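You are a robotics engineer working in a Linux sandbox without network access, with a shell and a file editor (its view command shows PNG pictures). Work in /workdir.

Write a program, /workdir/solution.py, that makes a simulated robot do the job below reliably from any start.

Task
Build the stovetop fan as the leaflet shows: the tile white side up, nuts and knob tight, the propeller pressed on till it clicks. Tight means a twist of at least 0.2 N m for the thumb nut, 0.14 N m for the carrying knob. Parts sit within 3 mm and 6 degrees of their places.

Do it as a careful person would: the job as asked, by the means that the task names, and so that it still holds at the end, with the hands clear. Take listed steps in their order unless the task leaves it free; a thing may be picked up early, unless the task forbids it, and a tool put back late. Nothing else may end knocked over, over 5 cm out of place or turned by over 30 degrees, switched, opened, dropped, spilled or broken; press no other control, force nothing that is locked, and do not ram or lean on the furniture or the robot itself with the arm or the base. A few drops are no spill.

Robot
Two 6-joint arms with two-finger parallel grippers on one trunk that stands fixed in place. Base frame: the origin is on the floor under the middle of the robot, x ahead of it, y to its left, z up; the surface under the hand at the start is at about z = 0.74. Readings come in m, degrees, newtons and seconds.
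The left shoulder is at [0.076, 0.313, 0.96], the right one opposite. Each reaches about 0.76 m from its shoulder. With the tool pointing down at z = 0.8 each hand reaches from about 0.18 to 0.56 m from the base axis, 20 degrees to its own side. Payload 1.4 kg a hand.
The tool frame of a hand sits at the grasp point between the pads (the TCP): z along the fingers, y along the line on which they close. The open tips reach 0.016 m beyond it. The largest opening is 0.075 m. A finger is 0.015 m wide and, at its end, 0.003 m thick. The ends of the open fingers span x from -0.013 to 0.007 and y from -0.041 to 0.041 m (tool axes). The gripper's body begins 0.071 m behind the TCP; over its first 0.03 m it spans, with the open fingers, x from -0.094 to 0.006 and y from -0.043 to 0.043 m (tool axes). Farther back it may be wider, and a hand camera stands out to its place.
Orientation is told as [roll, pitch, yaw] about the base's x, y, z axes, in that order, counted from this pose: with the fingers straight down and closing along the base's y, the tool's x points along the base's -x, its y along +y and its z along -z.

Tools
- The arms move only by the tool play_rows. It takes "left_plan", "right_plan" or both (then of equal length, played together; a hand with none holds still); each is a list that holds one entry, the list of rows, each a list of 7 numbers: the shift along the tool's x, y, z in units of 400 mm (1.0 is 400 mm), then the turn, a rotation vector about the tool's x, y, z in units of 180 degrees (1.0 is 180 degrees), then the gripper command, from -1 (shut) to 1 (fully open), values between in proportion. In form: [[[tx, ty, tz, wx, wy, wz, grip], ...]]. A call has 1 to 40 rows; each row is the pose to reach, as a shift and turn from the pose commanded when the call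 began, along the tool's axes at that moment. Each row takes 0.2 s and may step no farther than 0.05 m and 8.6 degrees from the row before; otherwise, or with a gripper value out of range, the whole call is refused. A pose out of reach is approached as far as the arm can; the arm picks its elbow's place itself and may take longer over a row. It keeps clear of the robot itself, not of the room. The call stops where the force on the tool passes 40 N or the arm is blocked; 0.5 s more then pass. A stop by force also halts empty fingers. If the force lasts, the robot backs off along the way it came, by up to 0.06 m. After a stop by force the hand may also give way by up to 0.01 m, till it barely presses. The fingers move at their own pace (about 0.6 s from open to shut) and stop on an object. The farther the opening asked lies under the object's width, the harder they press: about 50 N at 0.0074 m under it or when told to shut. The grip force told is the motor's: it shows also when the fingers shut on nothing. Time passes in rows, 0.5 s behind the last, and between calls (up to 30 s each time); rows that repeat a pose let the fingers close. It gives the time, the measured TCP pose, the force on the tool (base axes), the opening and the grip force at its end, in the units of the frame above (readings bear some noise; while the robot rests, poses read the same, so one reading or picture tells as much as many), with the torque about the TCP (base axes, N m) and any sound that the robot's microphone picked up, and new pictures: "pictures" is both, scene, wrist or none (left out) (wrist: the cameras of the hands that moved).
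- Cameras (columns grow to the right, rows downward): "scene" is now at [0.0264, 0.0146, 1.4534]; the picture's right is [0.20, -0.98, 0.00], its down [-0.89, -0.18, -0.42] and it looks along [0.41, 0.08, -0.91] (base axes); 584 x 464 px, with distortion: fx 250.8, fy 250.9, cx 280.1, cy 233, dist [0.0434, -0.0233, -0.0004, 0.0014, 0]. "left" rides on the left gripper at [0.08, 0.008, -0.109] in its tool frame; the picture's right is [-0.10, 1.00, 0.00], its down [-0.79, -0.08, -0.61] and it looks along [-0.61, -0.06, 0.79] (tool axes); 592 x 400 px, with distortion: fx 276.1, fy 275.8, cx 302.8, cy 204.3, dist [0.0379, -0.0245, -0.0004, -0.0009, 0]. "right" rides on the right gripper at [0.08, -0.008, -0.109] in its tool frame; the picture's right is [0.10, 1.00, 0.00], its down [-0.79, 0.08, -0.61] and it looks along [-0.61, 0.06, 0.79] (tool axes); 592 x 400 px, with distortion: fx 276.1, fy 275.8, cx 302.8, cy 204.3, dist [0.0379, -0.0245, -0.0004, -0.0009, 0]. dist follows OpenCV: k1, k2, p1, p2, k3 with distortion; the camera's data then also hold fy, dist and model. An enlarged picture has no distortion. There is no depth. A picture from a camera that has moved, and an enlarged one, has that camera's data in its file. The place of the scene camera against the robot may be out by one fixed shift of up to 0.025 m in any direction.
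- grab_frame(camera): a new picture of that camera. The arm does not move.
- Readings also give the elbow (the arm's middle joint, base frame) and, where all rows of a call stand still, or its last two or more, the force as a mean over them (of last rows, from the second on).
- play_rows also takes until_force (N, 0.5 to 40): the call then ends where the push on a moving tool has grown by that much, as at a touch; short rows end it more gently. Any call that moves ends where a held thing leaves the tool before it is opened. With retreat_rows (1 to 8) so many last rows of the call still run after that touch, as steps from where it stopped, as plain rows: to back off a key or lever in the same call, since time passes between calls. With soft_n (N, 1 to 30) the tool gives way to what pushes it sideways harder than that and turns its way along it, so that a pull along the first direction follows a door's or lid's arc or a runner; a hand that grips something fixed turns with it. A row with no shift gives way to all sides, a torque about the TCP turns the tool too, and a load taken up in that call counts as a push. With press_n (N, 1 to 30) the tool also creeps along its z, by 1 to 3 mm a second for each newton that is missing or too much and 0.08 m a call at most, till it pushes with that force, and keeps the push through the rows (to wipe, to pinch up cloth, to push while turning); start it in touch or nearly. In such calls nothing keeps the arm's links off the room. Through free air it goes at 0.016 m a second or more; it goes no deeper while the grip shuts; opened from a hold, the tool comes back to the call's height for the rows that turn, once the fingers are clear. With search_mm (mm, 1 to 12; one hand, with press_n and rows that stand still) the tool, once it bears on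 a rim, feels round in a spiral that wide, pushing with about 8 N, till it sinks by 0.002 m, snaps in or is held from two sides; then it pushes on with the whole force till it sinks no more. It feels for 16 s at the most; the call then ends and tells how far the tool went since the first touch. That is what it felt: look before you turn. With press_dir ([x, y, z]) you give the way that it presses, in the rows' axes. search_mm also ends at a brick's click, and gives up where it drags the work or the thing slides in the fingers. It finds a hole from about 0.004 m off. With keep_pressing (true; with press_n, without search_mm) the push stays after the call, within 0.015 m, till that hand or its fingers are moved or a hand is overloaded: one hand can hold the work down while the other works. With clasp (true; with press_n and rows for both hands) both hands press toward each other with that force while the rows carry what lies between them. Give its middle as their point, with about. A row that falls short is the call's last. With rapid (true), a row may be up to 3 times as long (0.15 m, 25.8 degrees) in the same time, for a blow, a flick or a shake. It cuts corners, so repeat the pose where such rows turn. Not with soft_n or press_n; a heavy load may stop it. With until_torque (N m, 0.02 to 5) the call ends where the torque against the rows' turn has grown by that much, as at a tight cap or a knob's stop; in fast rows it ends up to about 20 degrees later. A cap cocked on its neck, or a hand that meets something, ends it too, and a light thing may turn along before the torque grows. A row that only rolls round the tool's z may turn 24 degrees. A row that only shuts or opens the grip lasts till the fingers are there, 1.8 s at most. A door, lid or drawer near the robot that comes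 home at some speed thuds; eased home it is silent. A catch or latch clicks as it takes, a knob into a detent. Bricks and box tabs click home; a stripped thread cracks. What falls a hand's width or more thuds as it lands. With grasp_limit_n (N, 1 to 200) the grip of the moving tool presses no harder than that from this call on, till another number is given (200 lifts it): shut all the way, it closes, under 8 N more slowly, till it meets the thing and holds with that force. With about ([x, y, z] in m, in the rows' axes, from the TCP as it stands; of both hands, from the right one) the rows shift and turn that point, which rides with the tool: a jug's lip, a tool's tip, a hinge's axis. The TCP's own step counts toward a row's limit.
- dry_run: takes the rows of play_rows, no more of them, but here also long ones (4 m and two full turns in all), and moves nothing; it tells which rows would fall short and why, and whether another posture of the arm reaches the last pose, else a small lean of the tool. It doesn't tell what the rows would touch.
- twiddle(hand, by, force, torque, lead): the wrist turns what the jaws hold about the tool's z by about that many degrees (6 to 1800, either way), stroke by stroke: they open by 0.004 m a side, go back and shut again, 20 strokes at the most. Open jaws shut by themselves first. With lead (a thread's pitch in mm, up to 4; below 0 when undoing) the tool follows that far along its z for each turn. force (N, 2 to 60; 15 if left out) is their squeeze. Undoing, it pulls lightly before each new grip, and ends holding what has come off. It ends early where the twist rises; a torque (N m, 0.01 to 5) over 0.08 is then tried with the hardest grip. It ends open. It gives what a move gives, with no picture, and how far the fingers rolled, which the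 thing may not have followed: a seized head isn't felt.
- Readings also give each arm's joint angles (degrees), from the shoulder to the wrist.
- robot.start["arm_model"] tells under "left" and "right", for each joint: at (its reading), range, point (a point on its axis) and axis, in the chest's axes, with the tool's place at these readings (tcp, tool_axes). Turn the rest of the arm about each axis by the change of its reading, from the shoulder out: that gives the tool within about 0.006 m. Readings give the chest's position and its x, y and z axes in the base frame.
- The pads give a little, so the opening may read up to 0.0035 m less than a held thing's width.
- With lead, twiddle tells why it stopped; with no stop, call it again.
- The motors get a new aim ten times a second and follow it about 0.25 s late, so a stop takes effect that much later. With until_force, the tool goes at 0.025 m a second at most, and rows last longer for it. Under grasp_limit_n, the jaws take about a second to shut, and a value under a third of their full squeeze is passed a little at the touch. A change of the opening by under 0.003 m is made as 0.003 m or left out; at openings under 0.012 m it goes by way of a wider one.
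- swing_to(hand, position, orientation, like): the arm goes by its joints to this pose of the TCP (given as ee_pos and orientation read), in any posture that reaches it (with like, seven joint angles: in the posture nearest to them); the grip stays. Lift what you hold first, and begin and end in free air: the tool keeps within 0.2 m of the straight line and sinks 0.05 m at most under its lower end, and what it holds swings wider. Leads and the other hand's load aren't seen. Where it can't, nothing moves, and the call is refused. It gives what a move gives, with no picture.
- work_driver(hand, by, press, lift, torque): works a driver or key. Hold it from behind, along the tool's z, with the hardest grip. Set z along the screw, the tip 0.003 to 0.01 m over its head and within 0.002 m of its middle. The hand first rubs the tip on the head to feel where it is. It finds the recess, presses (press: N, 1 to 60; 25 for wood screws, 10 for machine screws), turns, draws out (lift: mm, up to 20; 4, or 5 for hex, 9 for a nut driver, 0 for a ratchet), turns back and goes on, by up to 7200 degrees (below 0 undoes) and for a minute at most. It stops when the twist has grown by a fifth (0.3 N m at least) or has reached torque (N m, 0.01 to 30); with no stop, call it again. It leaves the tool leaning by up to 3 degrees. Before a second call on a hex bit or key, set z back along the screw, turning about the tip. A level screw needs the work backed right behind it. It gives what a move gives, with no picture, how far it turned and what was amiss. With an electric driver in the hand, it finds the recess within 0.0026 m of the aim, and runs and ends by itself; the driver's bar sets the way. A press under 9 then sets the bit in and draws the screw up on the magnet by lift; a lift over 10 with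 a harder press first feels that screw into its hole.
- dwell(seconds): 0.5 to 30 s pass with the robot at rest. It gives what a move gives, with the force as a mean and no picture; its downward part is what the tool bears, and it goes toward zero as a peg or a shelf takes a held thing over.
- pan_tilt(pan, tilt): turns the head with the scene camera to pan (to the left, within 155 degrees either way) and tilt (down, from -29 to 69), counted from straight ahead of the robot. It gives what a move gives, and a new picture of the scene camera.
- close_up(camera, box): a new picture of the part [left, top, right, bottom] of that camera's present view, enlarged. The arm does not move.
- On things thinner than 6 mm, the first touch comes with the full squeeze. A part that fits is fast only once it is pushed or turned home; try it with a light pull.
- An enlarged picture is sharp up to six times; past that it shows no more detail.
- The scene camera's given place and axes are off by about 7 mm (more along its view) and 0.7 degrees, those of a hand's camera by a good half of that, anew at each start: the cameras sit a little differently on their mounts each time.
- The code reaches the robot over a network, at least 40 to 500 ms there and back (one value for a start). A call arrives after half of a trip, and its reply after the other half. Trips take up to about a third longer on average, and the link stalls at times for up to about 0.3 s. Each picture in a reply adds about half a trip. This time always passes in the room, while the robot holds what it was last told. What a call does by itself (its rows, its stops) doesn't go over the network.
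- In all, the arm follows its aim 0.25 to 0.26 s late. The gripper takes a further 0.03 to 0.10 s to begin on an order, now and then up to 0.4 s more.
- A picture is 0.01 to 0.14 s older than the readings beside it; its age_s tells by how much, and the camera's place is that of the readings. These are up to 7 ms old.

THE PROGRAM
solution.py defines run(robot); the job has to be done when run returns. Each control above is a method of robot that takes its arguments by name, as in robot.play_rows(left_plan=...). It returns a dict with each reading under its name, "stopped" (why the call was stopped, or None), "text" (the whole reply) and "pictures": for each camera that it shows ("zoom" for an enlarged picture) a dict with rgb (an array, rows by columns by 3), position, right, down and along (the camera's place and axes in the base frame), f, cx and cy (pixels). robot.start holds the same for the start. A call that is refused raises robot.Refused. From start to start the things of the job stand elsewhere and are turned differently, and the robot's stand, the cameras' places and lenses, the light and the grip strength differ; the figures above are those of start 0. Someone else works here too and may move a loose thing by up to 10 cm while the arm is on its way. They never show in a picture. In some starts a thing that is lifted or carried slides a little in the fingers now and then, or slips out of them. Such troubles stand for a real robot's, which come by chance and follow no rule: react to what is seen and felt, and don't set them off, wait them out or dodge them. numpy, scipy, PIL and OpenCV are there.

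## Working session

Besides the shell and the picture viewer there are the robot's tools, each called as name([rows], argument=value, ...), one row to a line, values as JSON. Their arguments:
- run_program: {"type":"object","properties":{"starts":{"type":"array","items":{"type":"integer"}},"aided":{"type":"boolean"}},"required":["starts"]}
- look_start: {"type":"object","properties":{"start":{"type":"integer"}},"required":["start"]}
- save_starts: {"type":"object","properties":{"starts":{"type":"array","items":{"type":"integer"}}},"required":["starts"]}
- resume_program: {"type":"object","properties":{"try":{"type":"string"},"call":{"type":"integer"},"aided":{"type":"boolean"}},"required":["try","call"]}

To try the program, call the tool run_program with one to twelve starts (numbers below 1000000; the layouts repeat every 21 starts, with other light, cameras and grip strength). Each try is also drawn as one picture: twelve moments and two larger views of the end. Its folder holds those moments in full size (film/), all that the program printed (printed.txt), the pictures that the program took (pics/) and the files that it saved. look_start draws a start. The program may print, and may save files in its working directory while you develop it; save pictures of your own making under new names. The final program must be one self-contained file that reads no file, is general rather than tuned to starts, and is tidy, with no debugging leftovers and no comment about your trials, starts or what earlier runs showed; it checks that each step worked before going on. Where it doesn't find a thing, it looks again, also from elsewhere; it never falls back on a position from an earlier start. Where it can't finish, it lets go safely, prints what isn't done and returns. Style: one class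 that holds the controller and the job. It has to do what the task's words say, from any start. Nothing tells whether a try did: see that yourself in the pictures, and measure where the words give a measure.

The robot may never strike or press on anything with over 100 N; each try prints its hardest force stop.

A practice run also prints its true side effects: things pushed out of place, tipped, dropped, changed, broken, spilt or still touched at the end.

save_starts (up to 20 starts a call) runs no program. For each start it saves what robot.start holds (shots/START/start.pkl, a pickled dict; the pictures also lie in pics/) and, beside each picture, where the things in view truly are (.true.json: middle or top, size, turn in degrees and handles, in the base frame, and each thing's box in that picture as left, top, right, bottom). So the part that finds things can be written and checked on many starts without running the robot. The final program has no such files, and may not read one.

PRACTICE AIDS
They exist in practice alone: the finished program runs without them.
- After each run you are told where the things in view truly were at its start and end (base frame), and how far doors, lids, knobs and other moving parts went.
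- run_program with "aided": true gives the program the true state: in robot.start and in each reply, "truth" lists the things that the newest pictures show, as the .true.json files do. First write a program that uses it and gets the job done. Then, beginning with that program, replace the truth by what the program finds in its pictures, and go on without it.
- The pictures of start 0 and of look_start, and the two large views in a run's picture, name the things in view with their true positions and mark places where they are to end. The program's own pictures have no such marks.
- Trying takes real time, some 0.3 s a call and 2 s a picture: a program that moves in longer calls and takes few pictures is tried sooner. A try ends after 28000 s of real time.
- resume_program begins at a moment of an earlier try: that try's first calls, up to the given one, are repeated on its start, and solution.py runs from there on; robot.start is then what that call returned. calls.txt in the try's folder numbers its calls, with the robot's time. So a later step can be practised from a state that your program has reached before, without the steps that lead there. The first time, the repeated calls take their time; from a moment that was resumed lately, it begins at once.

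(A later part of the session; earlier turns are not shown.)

```bash
cd /workdir && ls && wc -l src/*.py && cat mk.sh devlib.py dev_a.py
```

```text
__pycache__
ba.py
ba2.py
ba_f.py
built.py
cal1.py
cal2.py
dev_a.py
dev_data.py
dev_servo.py
devlib.py
kin.py
mk.sh
models2.py
models_cal.py
mont.py
pics
plot.py
runs
shots
solution.py
src
start0
t.py
tmp
views.py
   74 src/a_geometry.py
  122 src/b_shapes.py
   80 src/c_parts.py
  221 src/d_vision.py
   66 src/e_arms.py
   84 src/f_gripper.py
  175 src/k_motion.py
  150 src/l_looking.py
  972 total
#!/bin/bash
cd /workdir; python3 - "$@" <<'P'
import sys,glob
parts=[open(f).read().rstrip('\n') for f in sorted(glob.glob('src/*.py'))]
out=''
for p in parts: out+=('' if not out else '\n\n' if p.startswith('    ') else '\n\n\n')+p
open('built.py','w').write(out+'\n')
for f in sys.argv[1:]: out+='\n\n\n'+open(f).read()
open('solution.py','w').write(out.rstrip('\n')+'\n')
P
import pickle,os
np.set_printoptions(precision=2,suppress=True,linewidth=200)
def truth_pose(t):
    n=t['name'].split()[-1]; c=np.array(t['centre'])*1000
    return standing(c[0],c[1],t['yaw'])@shift(*{'foot':(0,18.5,0),'block':(0,3.5,0),'motor':(0,21.5,0)}.get(n,(0,0,0)))
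def small(p): return {k:(np.clip(np.rint(v),0,255).astype(np.uint8) if k=='image' else v) for k,v in p.items() if isinstance(k,str)}
def draw(pic,shape,pose,blockers=(),g=.7,a=None):
    if a is None: a=np.ascontiguousarray((255*(np.clip(pic['image'][:,:,::-1],0,255)/255.)**g).astype(np.uint8))
    e=visible_edges(shape,pose,pic,blockers)
    if len(e['index']):
      e['spread']=np.hypot(.6,.15*e['scale']);e['offset'],e['merit']=edge_candidates(pic,e,4);gap,tr=match_edges(e,e['pixel'],e['spread'])
      for u,t in zip(e['pixel'],tr): cv2.circle(a,tuple(np.rint(u*16).astype(int)),12,(0,255,0) if t>.4 else (0,0,255),-1,cv2.LINE_AA,4)
    return a
class Spy:
    """wraps the robot: counts calls, logs"""
    def __init__(s,robot,n=0): s._r=robot;s.n=n;s.start=robot.start;s.Refused=robot.Refused;s.t=0;s.truth=None;s.log=open('log.txt','w',buffering=1)
    def __getattr__(s,name):
        f=getattr(s._r,name)
        def g(**k):
            s.n+=1;r=f(**k);s.t=r.get('time',s.t);s.last=r
            if r.get('truth'): s.truth=r['truth']
            if r.get('stopped') or name in('twiddle',) or 'press_n' in k or r.get('sound') or r.get('sounds'): L(name,{a:b for a,b in k.items() if 'plan' not in a},'->',' | '.join(l for l in r['text'].split('\n') if not l.startswith(('left_','right_','chest','head','time','left joints','right joints')))[:600])
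            return r
        return g
SPY=None
def L(*a):
    print(f'[{SPY.n} {SPY.t:.0f}s]',*a,file=SPY.log)
_search,_fit=search_pose,fit_pose
def named(shape): return next((n for n,k in KINDS.items() if k.shape is shape),'fan' if len(shape['point'])>300 else 'fing')
DEPTH=[0];FITS=[]
def record(shape,pictures,blockers,pose,q,guess):
    d=to_twist(inv(guess)@pose);L(f'  fit {named(shape)} q={q:.2f} at',pose[:3,3],f'yaw {heading(pose[:3,0]):.1f} tilt {angle_between(pose[:3,2],Z):.1f} d',d)
    os.makedirs('fits',exist_ok=True)
    for i,p in enumerate(pictures): cv2.imwrite(f'fits/{SPY.n:04d}_{named(shape)}{i}.jpg',draw(p,shape,pose,blockers),[1,88])
    FITS.append(dict(n=SPY.n,name=named(shape),pose=pose,q=q,blockers=blockers,guess=guess,pics=[dict(small(p),image=cv2.imencode('.png',small(p)['image'])[1]) for p in pictures]))
def search_pose(shape,guesses,pictures,stiffness,blockers=(),*a,**k):
    DEPTH[0]+=1;pose,q=_search(shape,guesses,pictures,stiffness,blockers,*a,**k);DEPTH[0]-=1
    record(shape,pictures,blockers,pose,q,guesses[len(guesses)//2]);return pose,q
def fit_pose(shape,pose0,pictures,stiffness,blockers=(),*a,**k):
    pose,q=_fit(shape,pose0,pictures,stiffness,blockers,*a,**k)
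    if not DEPTH[0]: record(shape,pictures,blockers,pose,q,pose0)
    return pose,q
def begin(robot,ck=None):
    global SPY
    SPY=Spy(robot)
    if ck is None: return FanBuilder(SPY)
    b=FanBuilder.__new__(FanBuilder);d=pickle.load(open('/workdir/runs/'+ck,'rb'));SPY.n=d.pop('_n');b.__dict__.update(d);b.robot=SPY
    for p in b.parts:
        p.kind=KINDS[p.name];p.shape=p.kind.shape
    return b
def save(b,name):
    d={k:v for k,v in b.__dict__.items() if k!='robot'};d['_n']=SPY.n;pickle.dump(d,open(f'{name}.pkl','wb'));L('checkpoint',name);print('ck',name,SPY.n,end='; ')
def guarded(f):
    def run(robot):
        import traceback
        try: f(robot)
        except Exception as e: L(traceback.format_exc());print('EXC',repr(e)[:200])
        pickle.dump(FITS,open('fits.pkl','wb'))
    return run
@guarded
def run(robot):
    b=begin(robot)
    for arm in b.arms.values(): b.find_mount(arm)
    b.cameras['scene']=make_picture(b.call('pan_tilt',pan=0,tilt=55)['pictures']['scene'])
    b.survey();b.calibrate();b.survey()
    L([a.offsets for a in b.arms.values()],to_twist(b.head_error))
    for p in b.parts: L(p.name,None if p.pose is None else (p.pose[:3,3],round(heading(p.pose[:3,0]))))
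    save(b,'cal')
```

```bash
cd /workdir && cat src/a_geometry.py src/b_shapes.py src/c_parts.py
```

```text
"""Builds the stovetop fan. Lengths are in mm, angles in degrees, poses are 4 x 4 matrices."""
import itertools
from types import SimpleNamespace

import cv2
import numpy as np
from scipy.optimize import least_squares
from scipy.spatial import ConvexHull
from scipy.spatial.transform import Rotation

TABLE = 740.0
X, Y, Z = np.eye(3)


# ---------------------------------------------------------------- poses

def shift(x=0.0, y=0.0, z=0.0):
    pose = np.eye(4)
    pose[:3, 3] = x, y, z
    return pose


def turn(axis, degrees):
    return from_twist(np.r_[0, 0, 0, np.asarray(axis, float) * degrees])


def from_twist(twist):
    """The pose that a shift and a rotation vector stand for."""
    pose = shift(*twist[:3])
    pose[:3, :3] = cv2.Rodrigues(np.radians(twist[3:]))[0]
    return pose


def to_twist(pose):
    return np.r_[pose[:3, 3], Rotation.from_matrix(pose[:3, :3]).as_rotvec(degrees=True)]


def inv(pose):
    return np.linalg.inv(pose)


def apply(pose, points):
    return np.asarray(points, float) @ pose[:3, :3].T + pose[:3, 3]


def unit(vectors):
    vectors = np.asarray(vectors, float)
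    return vectors / (np.linalg.norm(vectors, axis=-1, keepdims=True) + 1e-12)


def wrap(degrees, period=360.0):
    return (degrees + period / 2) % period - period / 2


def heading(vector):
    return float(np.degrees(np.arctan2(vector[1], vector[0])))


def angle_between(a, b):
    return float(np.degrees(np.arccos(np.clip(unit(a) @ unit(b), -1, 1))))


def align(a, b):
    """The smallest rotation that takes direction a to direction b."""
    return turn(unit(np.cross(a, b)), angle_between(a, b))


def standing(x, y, yaw, z=TABLE):
    return shift(x, y, z) @ turn(Z, yaw)


def blend(a, b, share):
    """The pose that lies the given share of the way from a to b."""
    return a @ from_twist(to_twist(inv(a) @ b) * share)
# ---------------------------------------------------------------- shapes
# A shape holds convex solids (as planes, for what hides what) and points on its edges. Each edge
# point has a tangent, the normals of its two faces, a weight, the share of that weight which is
# left when both faces show, and a colour cue: the weights on log R, G and B whose sum is greater
# inside the outline than outside.

ANY, DARK, LIGHT, WARM = (0, 0, 0), (-.3, -.4, -.3), (.5, .25, .25), (1, -.5, -.5)
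EDGE_FIELDS = ("point", "tangent", "face1", "face2", "crease", "weight", "cue")


def circle(radius, x=0.0, y=0.0):
    angles = np.radians(np.arange(0, 360, 4))
    return np.c_[x + radius * np.cos(angles), y + radius * np.sin(angles)]


def rectangle(x0, x1, y0, y1):
    return np.array([[x0, y0], [x1, y0], [x1, y1], [x0, y1]], float)


def rounded(corners, radius):
    """A convex counter-clockwise outline with its corners rounded off."""
    corners, points = np.asarray(corners, float), []
    for before, corner, after in zip(np.roll(corners, 1, 0), corners, np.roll(corners, -1, 0)):
        a, b = unit(corner - before), unit(after - corner)
        bend = np.radians(wrap(heading(b) - heading(a)))
        centre = corner - a * radius * np.tan(bend / 2) + radius * np.array([-a[1], a[0]])
        angles = np.radians(heading(a) - 90) + np.linspace(0, bend, 7)
        points += list(centre + radius * np.c_[np.cos(angles), np.sin(angles)])
    return np.array(points)


def edge_points(point, tangent, face1, face2, weight, cue, crease=.4):
    count = len(point)
    values = (point, tangent, face1, face2, crease, weight, cue)
    widths = (3, 3, 3, 3, 0, 0, 3)
    shape = {name: np.broadcast_to(np.asarray(value, float), (count, 3) if width else (count,))
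             for name, value, width in zip(EDGE_FIELDS, values, widths)}
    return dict(shape, solids=[])


NOTHING = edge_points(np.zeros((0, 3)), X, X, X, 0, ANY)


def outline_sides(outline):
    sides = np.roll(outline, -1, 0) - outline
    along = np.c_[unit(sides), np.zeros(len(sides))]
    return np.linalg.norm(sides, axis=1), along, np.cross(along, Z)


def rim(outline, z, step, weight=1.0, cue=ANY, up=1, hole=False, crease=.4):
    """The edge where an outline's wall meets a flat face that looks up or down."""
    lengths, along, outward = outline_sides(outline)
    ends = np.cumsum(lengths)
    count = max(6, int(ends[-1] / step + .37))
    way = (np.arange(count) + .5) * ends[-1] / count
    k = np.searchsorted(ends, way)
    point = np.c_[outline[k], np.full(count, z)] + along[k] * (way - ends[k] + lengths[k])[:, None]
    return edge_points(point, along[k], up * Z, outward[k] * (-1 if hole else 1), weight, cue, crease)


def solid(outline, z0, z1):
    """A convex prism that hides things but has no edges to look for."""
    coarse = outline[::max(1, len(outline) // 14)]
    outward = outline_sides(coarse)[2]
    planes = np.c_[outward, -np.sum(outward[:, :2] * coarse, 1)]
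    return dict(NOTHING, solids=[np.r_[planes, [[0, 0, 1, -z1], [0, 0, -1, z0]]]])


def prism(outline, z0, z1, step, top=1.0, bottom=1.0, sides=1.0, cue=ANY):
    """A convex prism; top, bottom and sides tell how much these edges count."""
    parts = [solid(outline, z0, z1)]
    if top:
        parts.append(rim(outline, z1, step, top, cue))
    if bottom:
        parts.append(rim(outline, z0, step, bottom, cue, up=-1))
    if sides:
        outward = outline_sides(outline)[2]
        count = max(1, int((z1 - z0) / step + .37))
        heights = z0 + (np.arange(count) + .5) * (z1 - z0) / count
        k = np.repeat(np.arange(len(outline)), count)
        face1, face2 = outward[k - 1], outward[k]
        parts.append(edge_points(np.c_[outline[k], np.tile(heights, len(outline))], Z, face1, face2,
                                 sides, cue, crease=.4 * (np.sum(face1 * face2, 1) < .85)))
    return union(*parts)


def hull(corners):
    """The convex solid round some corners."""
    return dict(NOTHING, solids=[np.unique(ConvexHull(corners).equations.round(6), axis=0)])


def rounded_box(halves, radius, step, cue):
    parts = []
    for k in range(3):
        a, b, c = np.roll(halves, -k)
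        edges = prism(rounded(rectangle(-a, a, -b, b), radius), radius - c, c - radius, step, 0, 0, cue=cue)
        parts.append(moved(edges, turn(unit([1, 1, 1]), 120 * k)))
    return union(*parts)


def union(*shapes):
    merged = {name: np.concatenate([shape[name] for shape in shapes]) for name in EDGE_FIELDS}
    return dict(merged, solids=[planes for shape in shapes for planes in shape["solids"]])


def moved(shape, pose):
    turned = {name: shape[name] @ pose[:3, :3].T for name in ("tangent", "face1", "face2")}
    return dict(shape, **turned, point=apply(pose, shape["point"]),
                solids=[planes @ inv(pose) for planes in shape["solids"]])


def hidden(points, eye, solids, margin):
    """Which points lie behind one of the solids, each grown by the margin."""
    result = np.zeros(len(points), bool)
    for planes in solids:
        start = points @ planes[:, :3].T + planes[:, 3] - margin
        rate = (eye - points) @ planes[:, :3].T
        crossing = -start / np.where(np.abs(rate) < 1e-9, 1e-9, rate)
        enter = np.where(rate < 0, crossing, 0).max(1)
        leave = np.where(rate >= 0, crossing, 1).min(1)
        result |= np.maximum(enter, 0) < np.minimum(leave, 1)
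    return result
# ---------------------------------------------------------------- the parts
# Each part's origin is on its underside; the front of the fan is -y.

def square(half):
    return rectangle(-half, half, -half, half)


def foot_shape():
    base = rounded([(64.9, 49.9), (-64.9, 49.9), (-64.9, -30), (-40, -86.8), (40, -86.8), (64.9, -30)], 14)
    return union(prism(base, 0, 7, 3, cue=DARK), solid(rectangle(-24, 24, -15, 15), 8, 66),
                 solid(rectangle(-38, 38, -15, 15), 8, 16), solid(rectangle(-36, 36, -15, 15), 56, 66),
                 prism(rectangle(-74.7, 74.7, -25.7, 25.7), 66.5, 73.2, 2.5, cue=DARK),
                 *[prism(circle(3, x), 73.2, 102, 1.5, top=0, bottom=0, cue=LIGHT) for x in (-60, 60)],
                 rim(square(24.2), 74.7, 3, .3), rim(square(21.1), 74.7, 3, .3, hole=True),
                 rim(circle(23.1, 0, -57.9), 11.1, 3, .3), rim(circle(20, 0, -57.9), 11.1, 3, .3, hole=True))


def block_shape():
    fins = [rim(rectangle(x - 1.2, x + 1.2, -25.9, 25.9), 87.7, 3, .5) for x in np.linspace(-22.7, 22.7, 7)]
    lips = [prism(rectangle(x - 3.7, x + 3.7, -32.7, -29.5), 39.4, 69, 2, bottom=0, cue=DARK) for x in (-19.7, 19.7)]
    return union(prism(rectangle(-75, 75, -26, 26), 0, 6.2, 2.5, bottom=.3, sides=.3),
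                 *[rim(circle(3.4, x), 6.2, 1.2, hole=True) for x in (-60, 60)],
                 prism(rectangle(-23.9, 23.9, -25.9, 25.9), 6.2, 87.4, 3, top=0, bottom=0, sides=.4), *fins,
                 prism(rectangle(-23.8, 23.8, -9, 9), 87.7, 91.4, 2, bottom=0, sides=0),
                 prism(circle(2.9), 91.4, 100, 1.5, top=0, bottom=0, sides=.4), *lips,
                 prism(rectangle(-23.4, 23.4, -32.7, -25.9), 36, 39.4, 2, cue=DARK))


def motor_shape():
    shaft = union(prism(circle(1.8), 29, 42.5, 1, top=.3, bottom=0, sides=.3), rim(circle(5), 29, 1, .5))
    return union(prism(rectangle(-18.8, 18.8, -2, 0), 1, 29, 1.2, top=.6, bottom=0, sides=.15),
                 moved(rounded_box([14.8, 12.1, 15], 2.5, 1.2, WARM), shift(0, -14.5, 15)),
                 moved(shaft, shift(z=15) @ turn(X, 90)))


def propeller_shape():
    side = np.c_[[10, 25, 40, 52, 64, 74, 78, 79.2], [5.5, 10.8, 16.5, 19.2, 17.9, 15.5, 10.1, 5]]
    blade = prism(np.r_[side * [1, -1], side[::-1]], -.5, .5, 3, sides=0, cue=WARM)
    blade = moved(dict(blade, crease=0 * blade["crease"]), shift(z=7.4) @ turn(X, 17.6))
    return union(*[moved(blade, turn(Z, angle)) for angle in (0, 90, 180, 270)],
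                 prism(circle(10.4), 0, 25.5, 1, top=0, bottom=.3, cue=DARK),
                 rim(circle(10.4), 25.5, 1, cue=DARK, crease=0), rim(circle(6.5), 29.3, 1, .5, cue=DARK, crease=0))


def kind(shape, colour, spread, size, middle, period, width, grip, floor, azimuths=None, pad=(0, 0, 11)):
    """A kind of part. It shows as a patch of that colour and size round its middle, and looks the
    same after a turn by its period (0: any turn). It is that wide where it is gripped, with the
    tool's point pad at its point grip, the finger tips above its floor, from one of the azimuths."""
    return SimpleNamespace(shape=shape, colour=colour, spread=spread, size=size, middle=np.array(middle, float),
                           period=period, width=width, grip=grip, floor=floor, azimuths=azimuths, pad=np.array(pad))


WHITE, BRASS = (.29, -.03, .5), (.52, .6, -.05)
KINDS = {
    "foot": kind(foot_shape(), (.33, -.04, -.85), (.15, .12, .3), 110, (0, -8, 40), 360,
                 51.4, (0, 0, 70), 50, (0, 180), (-4, 0, 3)),
    "propeller": kind(propeller_shape(), BRASS, (.15, .2, .45), 150, (0, 0, 8), 90, 20.8, (0, 0, 19), 13),
    "block": kind(block_shape(), (.36, .07, .05), (.15, .15, .3), 100, (0, 0, 35), 360,
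                  49.8, (0, 0, 79), 70, (0, 90, 180, 270), (-2, 0, 7)),
    "motor": kind(motor_shape(), (1.07, .08, -.5), (.25, .15, .4), 34, (0, -14, 20), 360,
                  30, (0, -17, 15), 4, (90,), (0, 0, 10)),
    "tile": kind(union(prism(square(20.1), 9, 9.6, 1.5, bottom=0, sides=0, cue=LIGHT),
                       prism(square(19.8), 0, 6, 1.5, top=0, cue=WARM), solid(square(19), 6, 9)),
                 WHITE, (.15, .12, .25), 40, (0, 0, 9), 90, 40, (0, 0, 7), 3, (0, 90, 180, 270)),
    "thermometer": kind(union(prism(circle(18.85), 0, 13, 1.5, top=0, cue=WARM),
                              rim(circle(16.5), 14.1, 1.2, 2.5, cue=LIGHT)),
                        WHITE, (.18, .18, .25), 34, (0, 0, 14), 0, 38, (0, 0, 10), 6),
    "knob": kind(union(prism(circle(9), 0, 13.5, 1, top=0, cue=WARM), prism(circle(14.9), 13.5, 25.1, 1, cue=WARM)),
                 (.5, .25, .15), (.13, .13, .3), 32, (0, 0, 21), 0, 30, (0, 0, 18), 12),
    "spacer": kind(union(prism(circle(10.95), .3, 9.5, .9, cue=WARM), rim(circle(3.45), 9.5, .9, hole=True)),
                   (.78, .43, -.2), (.13, .15, .3), 22, (0, 0, 7), 0, 22, (0, 0, 7), 2),
    "nut": kind(union(prism(circle(13.35), 4, 12.9, 1, cue=WARM), rim(circle(3.1), 14, .7, hole=True)),
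                BRASS, (.2, .27, .45), 27, (0, 0, 11), 0, 26.7, (0, 0, 8), 3),
}


def grasp(kind, azimuth, tilt):
    """The tool's pose in a part's frame when it grips the part."""
    pose = shift(*kind.grip) @ pointing(azimuth, tilt) @ shift(*-kind.pad)
    return shift(z=max(0, kind.floor - apply(pose, [7, 0, 16])[2])) @ pose
```

```bash
cd /workdir && cat src/d_vision.py src/e_arms.py src/f_gripper.py
```

```text
# ---------------------------------------------------------------- seeing

def camera_pose(raw):
    pose = shift(*np.asarray(raw["position"]) * 1000)
    pose[:3, :3] = Rotation.from_matrix(np.array([raw["right"], raw["down"], raw["along"]], float).T).as_matrix()
    return pose


def make_picture(raw):
    """A picture without distortion, with its camera's pose."""
    rgb, f = np.ascontiguousarray(raw["rgb"]), raw["f"]
    if "dist" in raw:
        lens = np.array([[f, 0, raw["cx"]], [0, raw["fy"], raw["cy"]], [0, 0, 1]])
        ideal = np.array([[f, 0, raw["cx"]], [0, f, raw["cy"]], [0, 0, 1]])
        maps = cv2.initUndistortRectifyMap(lens, np.asarray(raw["dist"], float), None, ideal,
                                           rgb.shape[1::-1], cv2.CV_32FC1)
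        rgb = cv2.remap(rgb, *maps, cv2.INTER_CUBIC, borderMode=cv2.BORDER_REPLICATE)
    return {"image": cv2.GaussianBlur(rgb.astype(np.float32), (0, 0), .8), "pose": camera_pose(raw), "f": f,
            "centre": np.array([raw["cx"], raw["cy"]]), "size": np.array(rgb.shape[1::-1])}


def project(picture, points):
    local = apply(inv(picture["pose"]), points)
    depth = np.maximum(local[..., 2], 1.0)
    return picture["centre"] + picture["f"] * local[..., :2] / depth[..., None], depth


def sight_line(picture, pixel):
    local = np.r_[(np.asarray(pixel) - picture["centre"]) / picture["f"], 1]
    return unit(picture["pose"][:3, :3] @ local)


def visible_edges(shape, pose, picture, blockers=()):
    """The shape's edge points that the picture should show, with their outward image normals."""
    eye = apply(inv(pose), picture["pose"][:3, 3])
    view = unit(eye - shape["point"])
    facing1, facing2 = np.sum(view * shape["face1"], 1), np.sum(view * shape["face2"], 1)
    outline = (facing1 > 0) != (facing2 > 0)
    k = np.flatnonzero(outline | ((facing1 > 0) & (shape["crease"] > 0)))
    world = apply(pose, shape["point"][k])
    pixel, depth = project(picture, world)
    keep = (depth > 20) & np.all((pixel > 3) & (pixel < picture["size"] - 4), 1)
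    keep[keep] = ~hidden(shape["point"][k[keep]], eye, shape["solids"], -.2)
    keep[keep] = ~hidden(world[keep], picture["pose"][:3, 3], blockers, 1.0)
    k, world, pixel, depth = k[keep], world[keep], pixel[keep], depth[keep]
    along = project(picture, world + .1 * shape["tangent"][k] @ pose[:3, :3].T)[0] - pixel
    normal = unit(along[:, ::-1] * [1, -1])
    out = np.where(outline[k, None], shape["face1"][k] + shape["face2"][k], shape["face2"][k])
    outward = project(picture, world + .1 * out @ pose[:3, :3].T)[0] - pixel
    normal *= np.where(np.sum(normal * outward, 1) < 0, -1, 1)[:, None]
    foreshortening = np.minimum(1, np.linalg.norm(along, axis=1) * depth / (.1 * picture["f"]))
    weight = shape["weight"][k] * foreshortening * np.where(outline[k], 1, shape["crease"][k])
    return {"index": k, "point": shape["point"][k], "pixel": pixel, "normal": normal,
            "scale": picture["f"] / depth, "weight": weight, "outline": outline[k],
            "cue": shape["cue"][k] * outline[k, None]}


def edge_candidates(picture, edges, reach):
    """The strongest colour steps within reach (pixels) across each edge point: offsets and merits."""
    offsets = np.arange(-int(reach) - 2, int(reach) + 3, dtype=float)
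    normal, profile = edges["normal"], 0
    for aside in (-3, -1.5, 0, 1.5, 3):
        spots = (edges["pixel"] + aside * normal[:, ::-1] * [1, -1])[:, None] + offsets[:, None] * normal[:, None]
        profile = profile + cv2.remap(picture["image"], spots.astype(np.float32), None, cv2.INTER_LINEAR,
                                      borderMode=cv2.BORDER_REPLICATE) / 5
    step = np.linalg.norm(profile[:, 2:] - profile[:, :-2], axis=2)
    logs = np.log(profile + 12)
    against = np.einsum("nkc,nc->nk", logs[:, 2:] - logs[:, :-2], edges["cue"])[:, 1:-1] > .004
    left, middle, right = step[:, :-2], step[:, 1:-1], step[:, 2:]
    contrast = middle / (profile[:, 2:-2].mean(2) + 40)
    merit = contrast ** 2 / (contrast ** 2 + .07 ** 2) * (1 + np.minimum(contrast, 1)) / 2
    merit *= (middle >= left) & (middle > right) & ~against
    where = offsets[2:-2] + np.clip(.5 * (right - left) / np.maximum(2 * middle - left - right, 1e-6), -.5, .5)
    best = np.argsort(-merit, 1)[:, :4]
    return np.take_along_axis(where, best, 1), np.take_along_axis(merit, best, 1)


def match_edges(edges, pixel, spread):
    """How far across each edge its likely candidate lies, and how sure that is."""
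    gaps = edges["offset"] - np.sum((pixel - edges["pixel"]) * edges["normal"], 1)[:, None]
    odds = edges["merit"] ** 1.5 * np.exp(-.5 * (gaps / spread[:, None]) ** 2)
    total = odds.sum(1)
    return np.sum(odds * gaps, 1) / (total + 1e-12), total / (total + .06)


def edge_jacobian(picture, pose, edges):
    """How the edge points move across their edges (pixels) with a twist of the pose."""
    to_camera = inv(picture["pose"]) @ pose
    local = apply(to_camera, edges["point"])
    normal = edges["normal"]
    pull = np.c_[normal, -np.sum(normal * local[:, :2], 1) / local[:, 2]] * (picture["f"] / local[:, 2:])
    pull = pull @ to_camera[:3, :3]
    return np.c_[pull, np.cross(edges["point"], pull) * np.pi / 180]


def leeway(spreads, frame=np.eye(4)):
    """The stiffness that holds a fit at its expected pose: the spreads tell how far a frame that
    rides on the shape may shift and turn along its own axes."""
    axes = frame[:3, :3].T
    lever = axes @ np.cross(np.eye(3), frame[:3, 3]).T * np.pi / 180
    scaled = np.block([[axes, lever], [np.zeros((3, 3)), axes]]) / np.asarray(spreads, float)[:, None]
    return scaled.T @ scaled


def fit_pose(shape, pose, pictures, stiffness, blockers=(), reach=3.0, expected=None):
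    """Draws the shape's edges onto those in the pictures. Gives the pose and the share of edges found."""
    expected = pose if expected is None else expected
    quality = 0.0
    for spread in (reach / 2, reach / 4, reach / 8, 0, 0):
        seen = []
        for picture in pictures:
            edges = visible_edges(shape, pose, picture, blockers)
            if len(edges["index"]) >= 6:
                edges["spread"] = np.hypot(.6, max(spread, .15) * edges["scale"])
                edges["offset"], edges["merit"] = edge_candidates(picture, edges, 2 + 2.2 * edges["spread"].max())
                seen.append((picture, edges))
        if not seen:
            return pose, 0.0
        for _ in range(4):
            matrix, vector = stiffness.copy(), stiffness @ to_twist(inv(pose) @ expected)
            found = total = 0.0
            for picture, edges in seen:
                gap, trust = match_edges(edges, project(picture, apply(pose, edges["point"]))[0], edges["spread"])
                jacobian = edge_jacobian(picture, pose, edges)
                weight = .4 * trust * edges["weight"] / edges["spread"] ** 2
                matrix += jacobian.T @ (jacobian * weight[:, None])
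                vector += jacobian.T @ (gap * weight)
                found += trust @ edges["weight"]
                total += edges["weight"].sum()
            pose = pose @ from_twist(np.linalg.solve(matrix, vector))
            quality = found / (total + 3)
    return pose, quality


def slide_scores(shape, pose, picture, blockers, reach):
    """How well the shape's edges meet the picture's for shifts across the view of up to reach."""
    edges = visible_edges(shape, pose, picture, blockers)
    if len(edges["index"]) < 6:
        return []
    keep = np.unique(np.linspace(0, len(edges["index"]) - 1, 160).astype(int))
    edges = {name: value[keep] for name, value in edges.items()}
    scale = np.median(edges["scale"])
    stride = int(np.clip(round(reach * scale / 14), 2, 6))
    if ("slopes", stride) not in picture:
        logs = np.log(cv2.GaussianBlur(picture["image"], (0, 0), .55 * stride) + 25) * stride ** .7
        picture["slopes", stride] = np.stack([np.gradient(logs, axis=1), np.gradient(logs, axis=0)], 2)
    count = int(reach * scale / stride) + 1
    line = np.arange(-count, count + 1) * stride
    spots = np.rint(edges["pixel"]).astype(int)
    columns = np.clip(spots[:, 0, None, None] + line[None, None, :], 0, picture["size"][0] - 1)
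    rows = np.clip(spots[:, 1, None, None] + line[None, :, None], 0, picture["size"][1] - 1)
    slopes = picture["slopes", stride][rows, columns]
    normal = edges["normal"].astype(np.float32)[:, None, None, :, None]
    across = (slopes * normal).sum(3)
    along = (slopes * normal[:, :, :, ::-1] * np.float32([[1], [-1]])).sum(3)
    strength = np.maximum(0, np.linalg.norm(across, axis=3) - 1.5 * np.linalg.norm(along, axis=3))
    strength *= np.einsum("nrcj,nj->nrc", across, edges["cue"]) < .003
    scores = np.tensordot(edges["weight"], strength / (strength + .05), 1) / (edges["weight"].sum() + 3)
    peaks = np.argwhere(scores >= cv2.dilate(scores, np.ones((3, 3))))
    peaks = sorted(peaks, key=lambda peak: -scores[tuple(peak)])[:3]
    axes = picture["pose"][:3, :2]
    return [(scores[r, c], shift(*axes @ line[[c, r]] / scale) @ pose) for r, c in peaks]


def search_pose(shape, guesses, pictures, stiffness, blockers=(), reach=10.0, tries=4, level=None):
    """Finds the shape near one of the guessed poses: gives its pose and the share of edges found.
    With a level, the shape is expected at that height."""
    starts = [start for guess in guesses for start in slide_scores(shape, guess, pictures[0], blockers, reach)]
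    starts.sort(key=lambda start: -start[0])
    fits = []
    for _, pose in starts[:tries]:
        if level is not None:
            ray = pose[:3, 3] - pictures[0]["pose"][:3, 3]
            pose = shift(*ray * (level - pose[2, 3]) / min(ray[2], -1)) @ pose
        fits.append(fit_pose(shape, pose, pictures, stiffness, blockers))
    return max(fits, key=lambda fit: fit[1], default=(guesses[0], 0.0))


# ---------------------------------------------------------------- the table seen from above

MAP_CORNER = np.array([880, 640])
MAP_POINTS = np.dstack([*(MAP_CORNER[:, None, None] - np.mgrid[:680, :1280]), np.full((680, 1280), TABLE + 10)])


def table_map(pictures):
    """The pictures as one map, a pixel a millimetre, of red over green, green over blue and
    brightness, each counted from the table's colour."""
    colours = np.zeros(MAP_POINTS.shape, np.float32)
    for picture in pictures:
        pixels = project(picture, MAP_POINTS)[0].astype(np.float32)
        inside = np.all((pixels > 1) & (pixels < picture["size"] - 2), 2)
        colours[inside] = cv2.remap(picture["image"], pixels, None, cv2.INTER_LINEAR)[inside]
    logs = np.log(colours + 10)
    logs -= np.median(logs[200:, 200:-200], (0, 1))
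    return np.dstack([logs[..., 0] - logs[..., 1], logs[..., 1] - logs[..., 2], logs[..., 1]])


def largest_patch(mask):
    """The convex outline, in pixels, of a mask's largest patch."""
    outlines = cv2.findContours(mask.astype(np.uint8), cv2.RETR_EXTERNAL, cv2.CHAIN_APPROX_SIMPLE)[0]
    return cv2.convexHull(max(outlines, key=cv2.contourArea))[:, 0] if outlines else np.zeros((1, 2), np.int32)


def colour_spots(chart, allowed, colour, spread, size, count):
    """The points of the map round which a patch of that size best shows the colour."""
    likeness = np.exp(-.5 * np.sum(((chart - colour) / spread) ** 2, 2)) * allowed * (chart[..., 0] > .12)
    score = cv2.GaussianBlur(likeness.astype(np.float32), (0, 0), size / 3)
    spots = []
    for _ in range(count):
        row, column = np.unravel_index(np.argmax(score), score.shape)
        if score[row, column] > .04:
            spots.append((MAP_POINTS[row, column], score[row, column]))
        cv2.circle(score, (int(column), int(row)), int(size), 0, -1)
    return spots


def map_pixels(points, eye):
    """Where points show on the map that is made from pictures taken at the eye."""
    rays = points - eye
    flat = eye[:2] + rays[:, :2] * ((TABLE + 10 - eye[2]) / rays[:, 2:])
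    return np.rint(MAP_CORNER - flat)[:, ::-1].astype(np.int32)
# ---------------------------------------------------------------- the arms

SIDES = {"left": 1, "right": -1}
LOWEST = np.array([-145, -85, 5, -84, 6, -112])
HIGHEST = np.array([170, 115, 170, 84, 174, 112])
PLAY = np.array([.43, 1.45, .9, .78, .78, .78])    # how far each joint trails its command, by friction
SCATTER = np.array([.09, .3, .13, .13, .09, .1])    # how far from the intended angle it then stops
DOWN = turn(Y, 180)
OPEN = 75.0


def shoulder(side):
    return np.array([60, 300 * SIDES[side], 960.0])


def links(side, q):
    """The poses of upper arm, forearm, wrist, hand and tool at these joint angles."""
    sign = SIDES[side]
    upper = shift(*shoulder(side)) @ turn(Z, -sign * q[0]) @ shift(20) @ turn(Y, q[1])
    fore = upper @ shift(z=264) @ turn(Y, q[2] - 90)
    wrist = fore @ shift(245, 0, 60) @ turn(Y, q[3])
    hand = wrist @ shift(74) @ turn(Z, sign * (q[4] - 90))
    return upper, fore, wrist, hand, hand @ turn(X, -sign * q[5]) @ turn(Y, 90) @ shift(44, 0, 166.3)


def forward(side, q):
    return links(side, q)[-1]


def inverse(side, tool):
    """The joint angles for a pose of the tool; a pose too far away gives a straight elbow."""
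    sign = SIDES[side]
    hand = apply(tool, [-44, 0, -166.3]) - shoulder(side)
    axes = turn(Z, -heading(hand)) @ tool
    pitch = heading([axes[0, 2], -axes[2, 2]])
    swing = np.degrees(np.arcsin(np.clip(axes[1, 2], -1, 1)))
    roll = heading((turn(Z, -swing) @ turn(Y, -pitch) @ axes)[1:3, 1])
    out = np.hypot(*hand[:2]) - 20 - 74 * np.cos(np.radians(pitch))
    up = hand[2] + 74 * np.sin(np.radians(pitch))
    upper, fore = 264, np.hypot(245, 60)
    bend = np.arccos(np.clip((out ** 2 + up ** 2 - upper ** 2 - fore ** 2) / (2 * upper * fore), -1, 1))
    lean = heading([up, out]) - heading([upper + fore * np.cos(bend), fore * np.sin(bend)])
    elbow = np.degrees(bend) + heading([245, 60])
    return np.array([-sign * heading(hand), lean, elbow, pitch - lean - elbow + 90, 90 + sign * swing, -sign * roll])


def joint_margin(q):
    """How many degrees the joints are from their limits, a stretched elbow included."""
    return min(np.min(q - LOWEST), np.min(HIGHEST - q), q[2] - 24)


def pointing(azimuth, tilt, lean=0.0):
    """A tool that points down, tilted toward the azimuth, with its camera on the other side."""
    return turn(Z, azimuth) @ turn(Y, -tilt) @ turn(X, lean) @ DOWN


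def read_pose(reply, side):
    pose = shift(*np.asarray(reply[side + "_ee_pos"]) * 1000)
    pose[:3, :3] = Rotation.from_euler("xyz", reply[side + "_orientation"], degrees=True).as_matrix()
    return pose @ DOWN


def jacobian(side, q, point):
    """How a point of the tool shifts and turns along the tool's axes for a degree of each joint."""
    back = inv(forward(side, q) @ shift(*point))
    return np.array([to_twist(back @ forward(side, q + step / 10) @ shift(*point)) * 10 for step in np.eye(6)]).T
# ---------------------------------------------------------------- the gripper

FINGER = np.array([[16, -4.3, 2.8], [-11.2, -28.7, 7.6], [-30, -45.6, 15.4], [-40, -60, 19.7],
                   [-47, -90, 22.5], [-58, -90, 25]])    # along the tool's z: the far edge's x, the thickness
FLAT = 7.0    # the x of the fingers' flat side, which faces the camera
BODY = np.array([[-44, 0, -115, 54], [-44, 0, -160, 46], [30, 0, -125, 18], [55, 0, -122, 18], [85, 0, -115, 24],
                 *[[x, y, -80, 12] for x in (-88, -66, -44, -22, 0) for y in (-37, -12, 12, 37)]], float)


def both_fingers(shape, opening):
    one = moved(shape, shift(y=opening / 2))
    return union(one, moved(one, np.diag([1.0, -1, 1, 1])))


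def finger_outline(opening):
    """The edges of the fingers that the hand's own camera sees."""
    def line(a, b, face1, face2, count, weight=1):
        return edge_points(np.linspace(a, b, count + 2)[1:-1], unit(np.subtract(b, a)), face1, face2, weight, DARK)

    tip, heel = (FLAT, 0, 16), (-4.3, 0, 16)
    outer = [(FLAT, 2.8, 16), (FLAT, 7.6, -11.2), (FLAT, 21.7, -45)]
    inner = [heel, (-18.4, .1, 0), (-45.6, 2, -30)]
    return both_fingers(union(line(tip, outer[0], X, Z, 3, 4), line(tip, heel, -Y, Z, 5),
                              *[line(a, b, X, Y, 18) for a, b in zip(outer, outer[1:])],
                              *[line(a, b, -Y, -X, 16) for a, b in zip(inner, inner[1:])]), opening)


FINGER_SOLIDS = union(*[hull([(x, y, z) for z, far, thick in FINGER[k:k + 2] for x in (far, FLAT) for y in (0, thick)])
                        for k in range(len(FINGER) - 1)])


def gripper_shape(opening):
    return union(both_fingers(FINGER_SOLIDS, opening), solid(rectangle(-94, 6, -43, 43), -200, -71),
                 solid(rectangle(6, 100, -20, 20), -135, -112))


def finger_points():
    points = []
    for z in np.linspace(16, -58, 12):
        far, thick = (np.interp(-z, -FINGER[:, 0], FINGER[:, k]) for k in (1, 2))
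        points += [(x, y, z, 0) for x in np.linspace(far, FLAT, int((FLAT - far) / 12) + 2) for y in (0, thick)]
    return np.array(points)


FINGER_POINTS = finger_points()


def gripper_balls(opening):
    """Balls (x, y, z, radius) that stand for the gripper where room is checked."""
    finger = FINGER_POINTS + [0, opening / 2, 0, 0]
    return np.r_[finger, finger * [1, -1, 1, 1], BODY]


def part_balls(shape, pose):
    points = apply(pose, shape["point"][::max(1, len(shape["point"]) // 150)])
    return np.c_[points, np.zeros(len(points))]


def arm_balls(side, q, tool_balls):
    """The balls of the forearm, the wrist and the tool in the base frame."""
    _, fore, wrist, hand, tool = links(side, q)
    centres = [*apply(fore, [[x, 0, 60] for x in (90, 140, 190)]), wrist[:3, 3], hand[:3, 3]]
    return np.r_[np.c_[centres, np.full(5, 45)], np.c_[apply(tool, tool_balls[:, :3]), tool_balls[:, 3]]]


def pack(solids):
    """The solids' planes in one array, with the row at which each solid begins."""
    return np.concatenate(solids), np.cumsum([0] + [len(planes) for planes in solids[:-1]])


def clearance(balls, packed):
    planes, starts = packed
    distances = np.maximum.reduceat(planes[:, :3] @ balls[:, :3].T + planes[:, 3:], starts)
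    return float(np.min(distances - balls[:, 3]))


TABLE_TOP = np.array([[0, 0, 1, -TABLE]])
TRUNK = union(solid(circle(25, -40), TABLE, 1600), *[solid(circle(55, *shoulder(side)[:2]), TABLE, 990) for side in SIDES])


def leaflet_solids(outline):
    """The room that the leaflet takes, from its outline on the map: it leans back from its near edge."""
    corners = [(x + back, y, TABLE + up) for x, y in outline for back, up in ((0, 0), (50, 350))]
    return hull(np.array(corners))["solids"]
```

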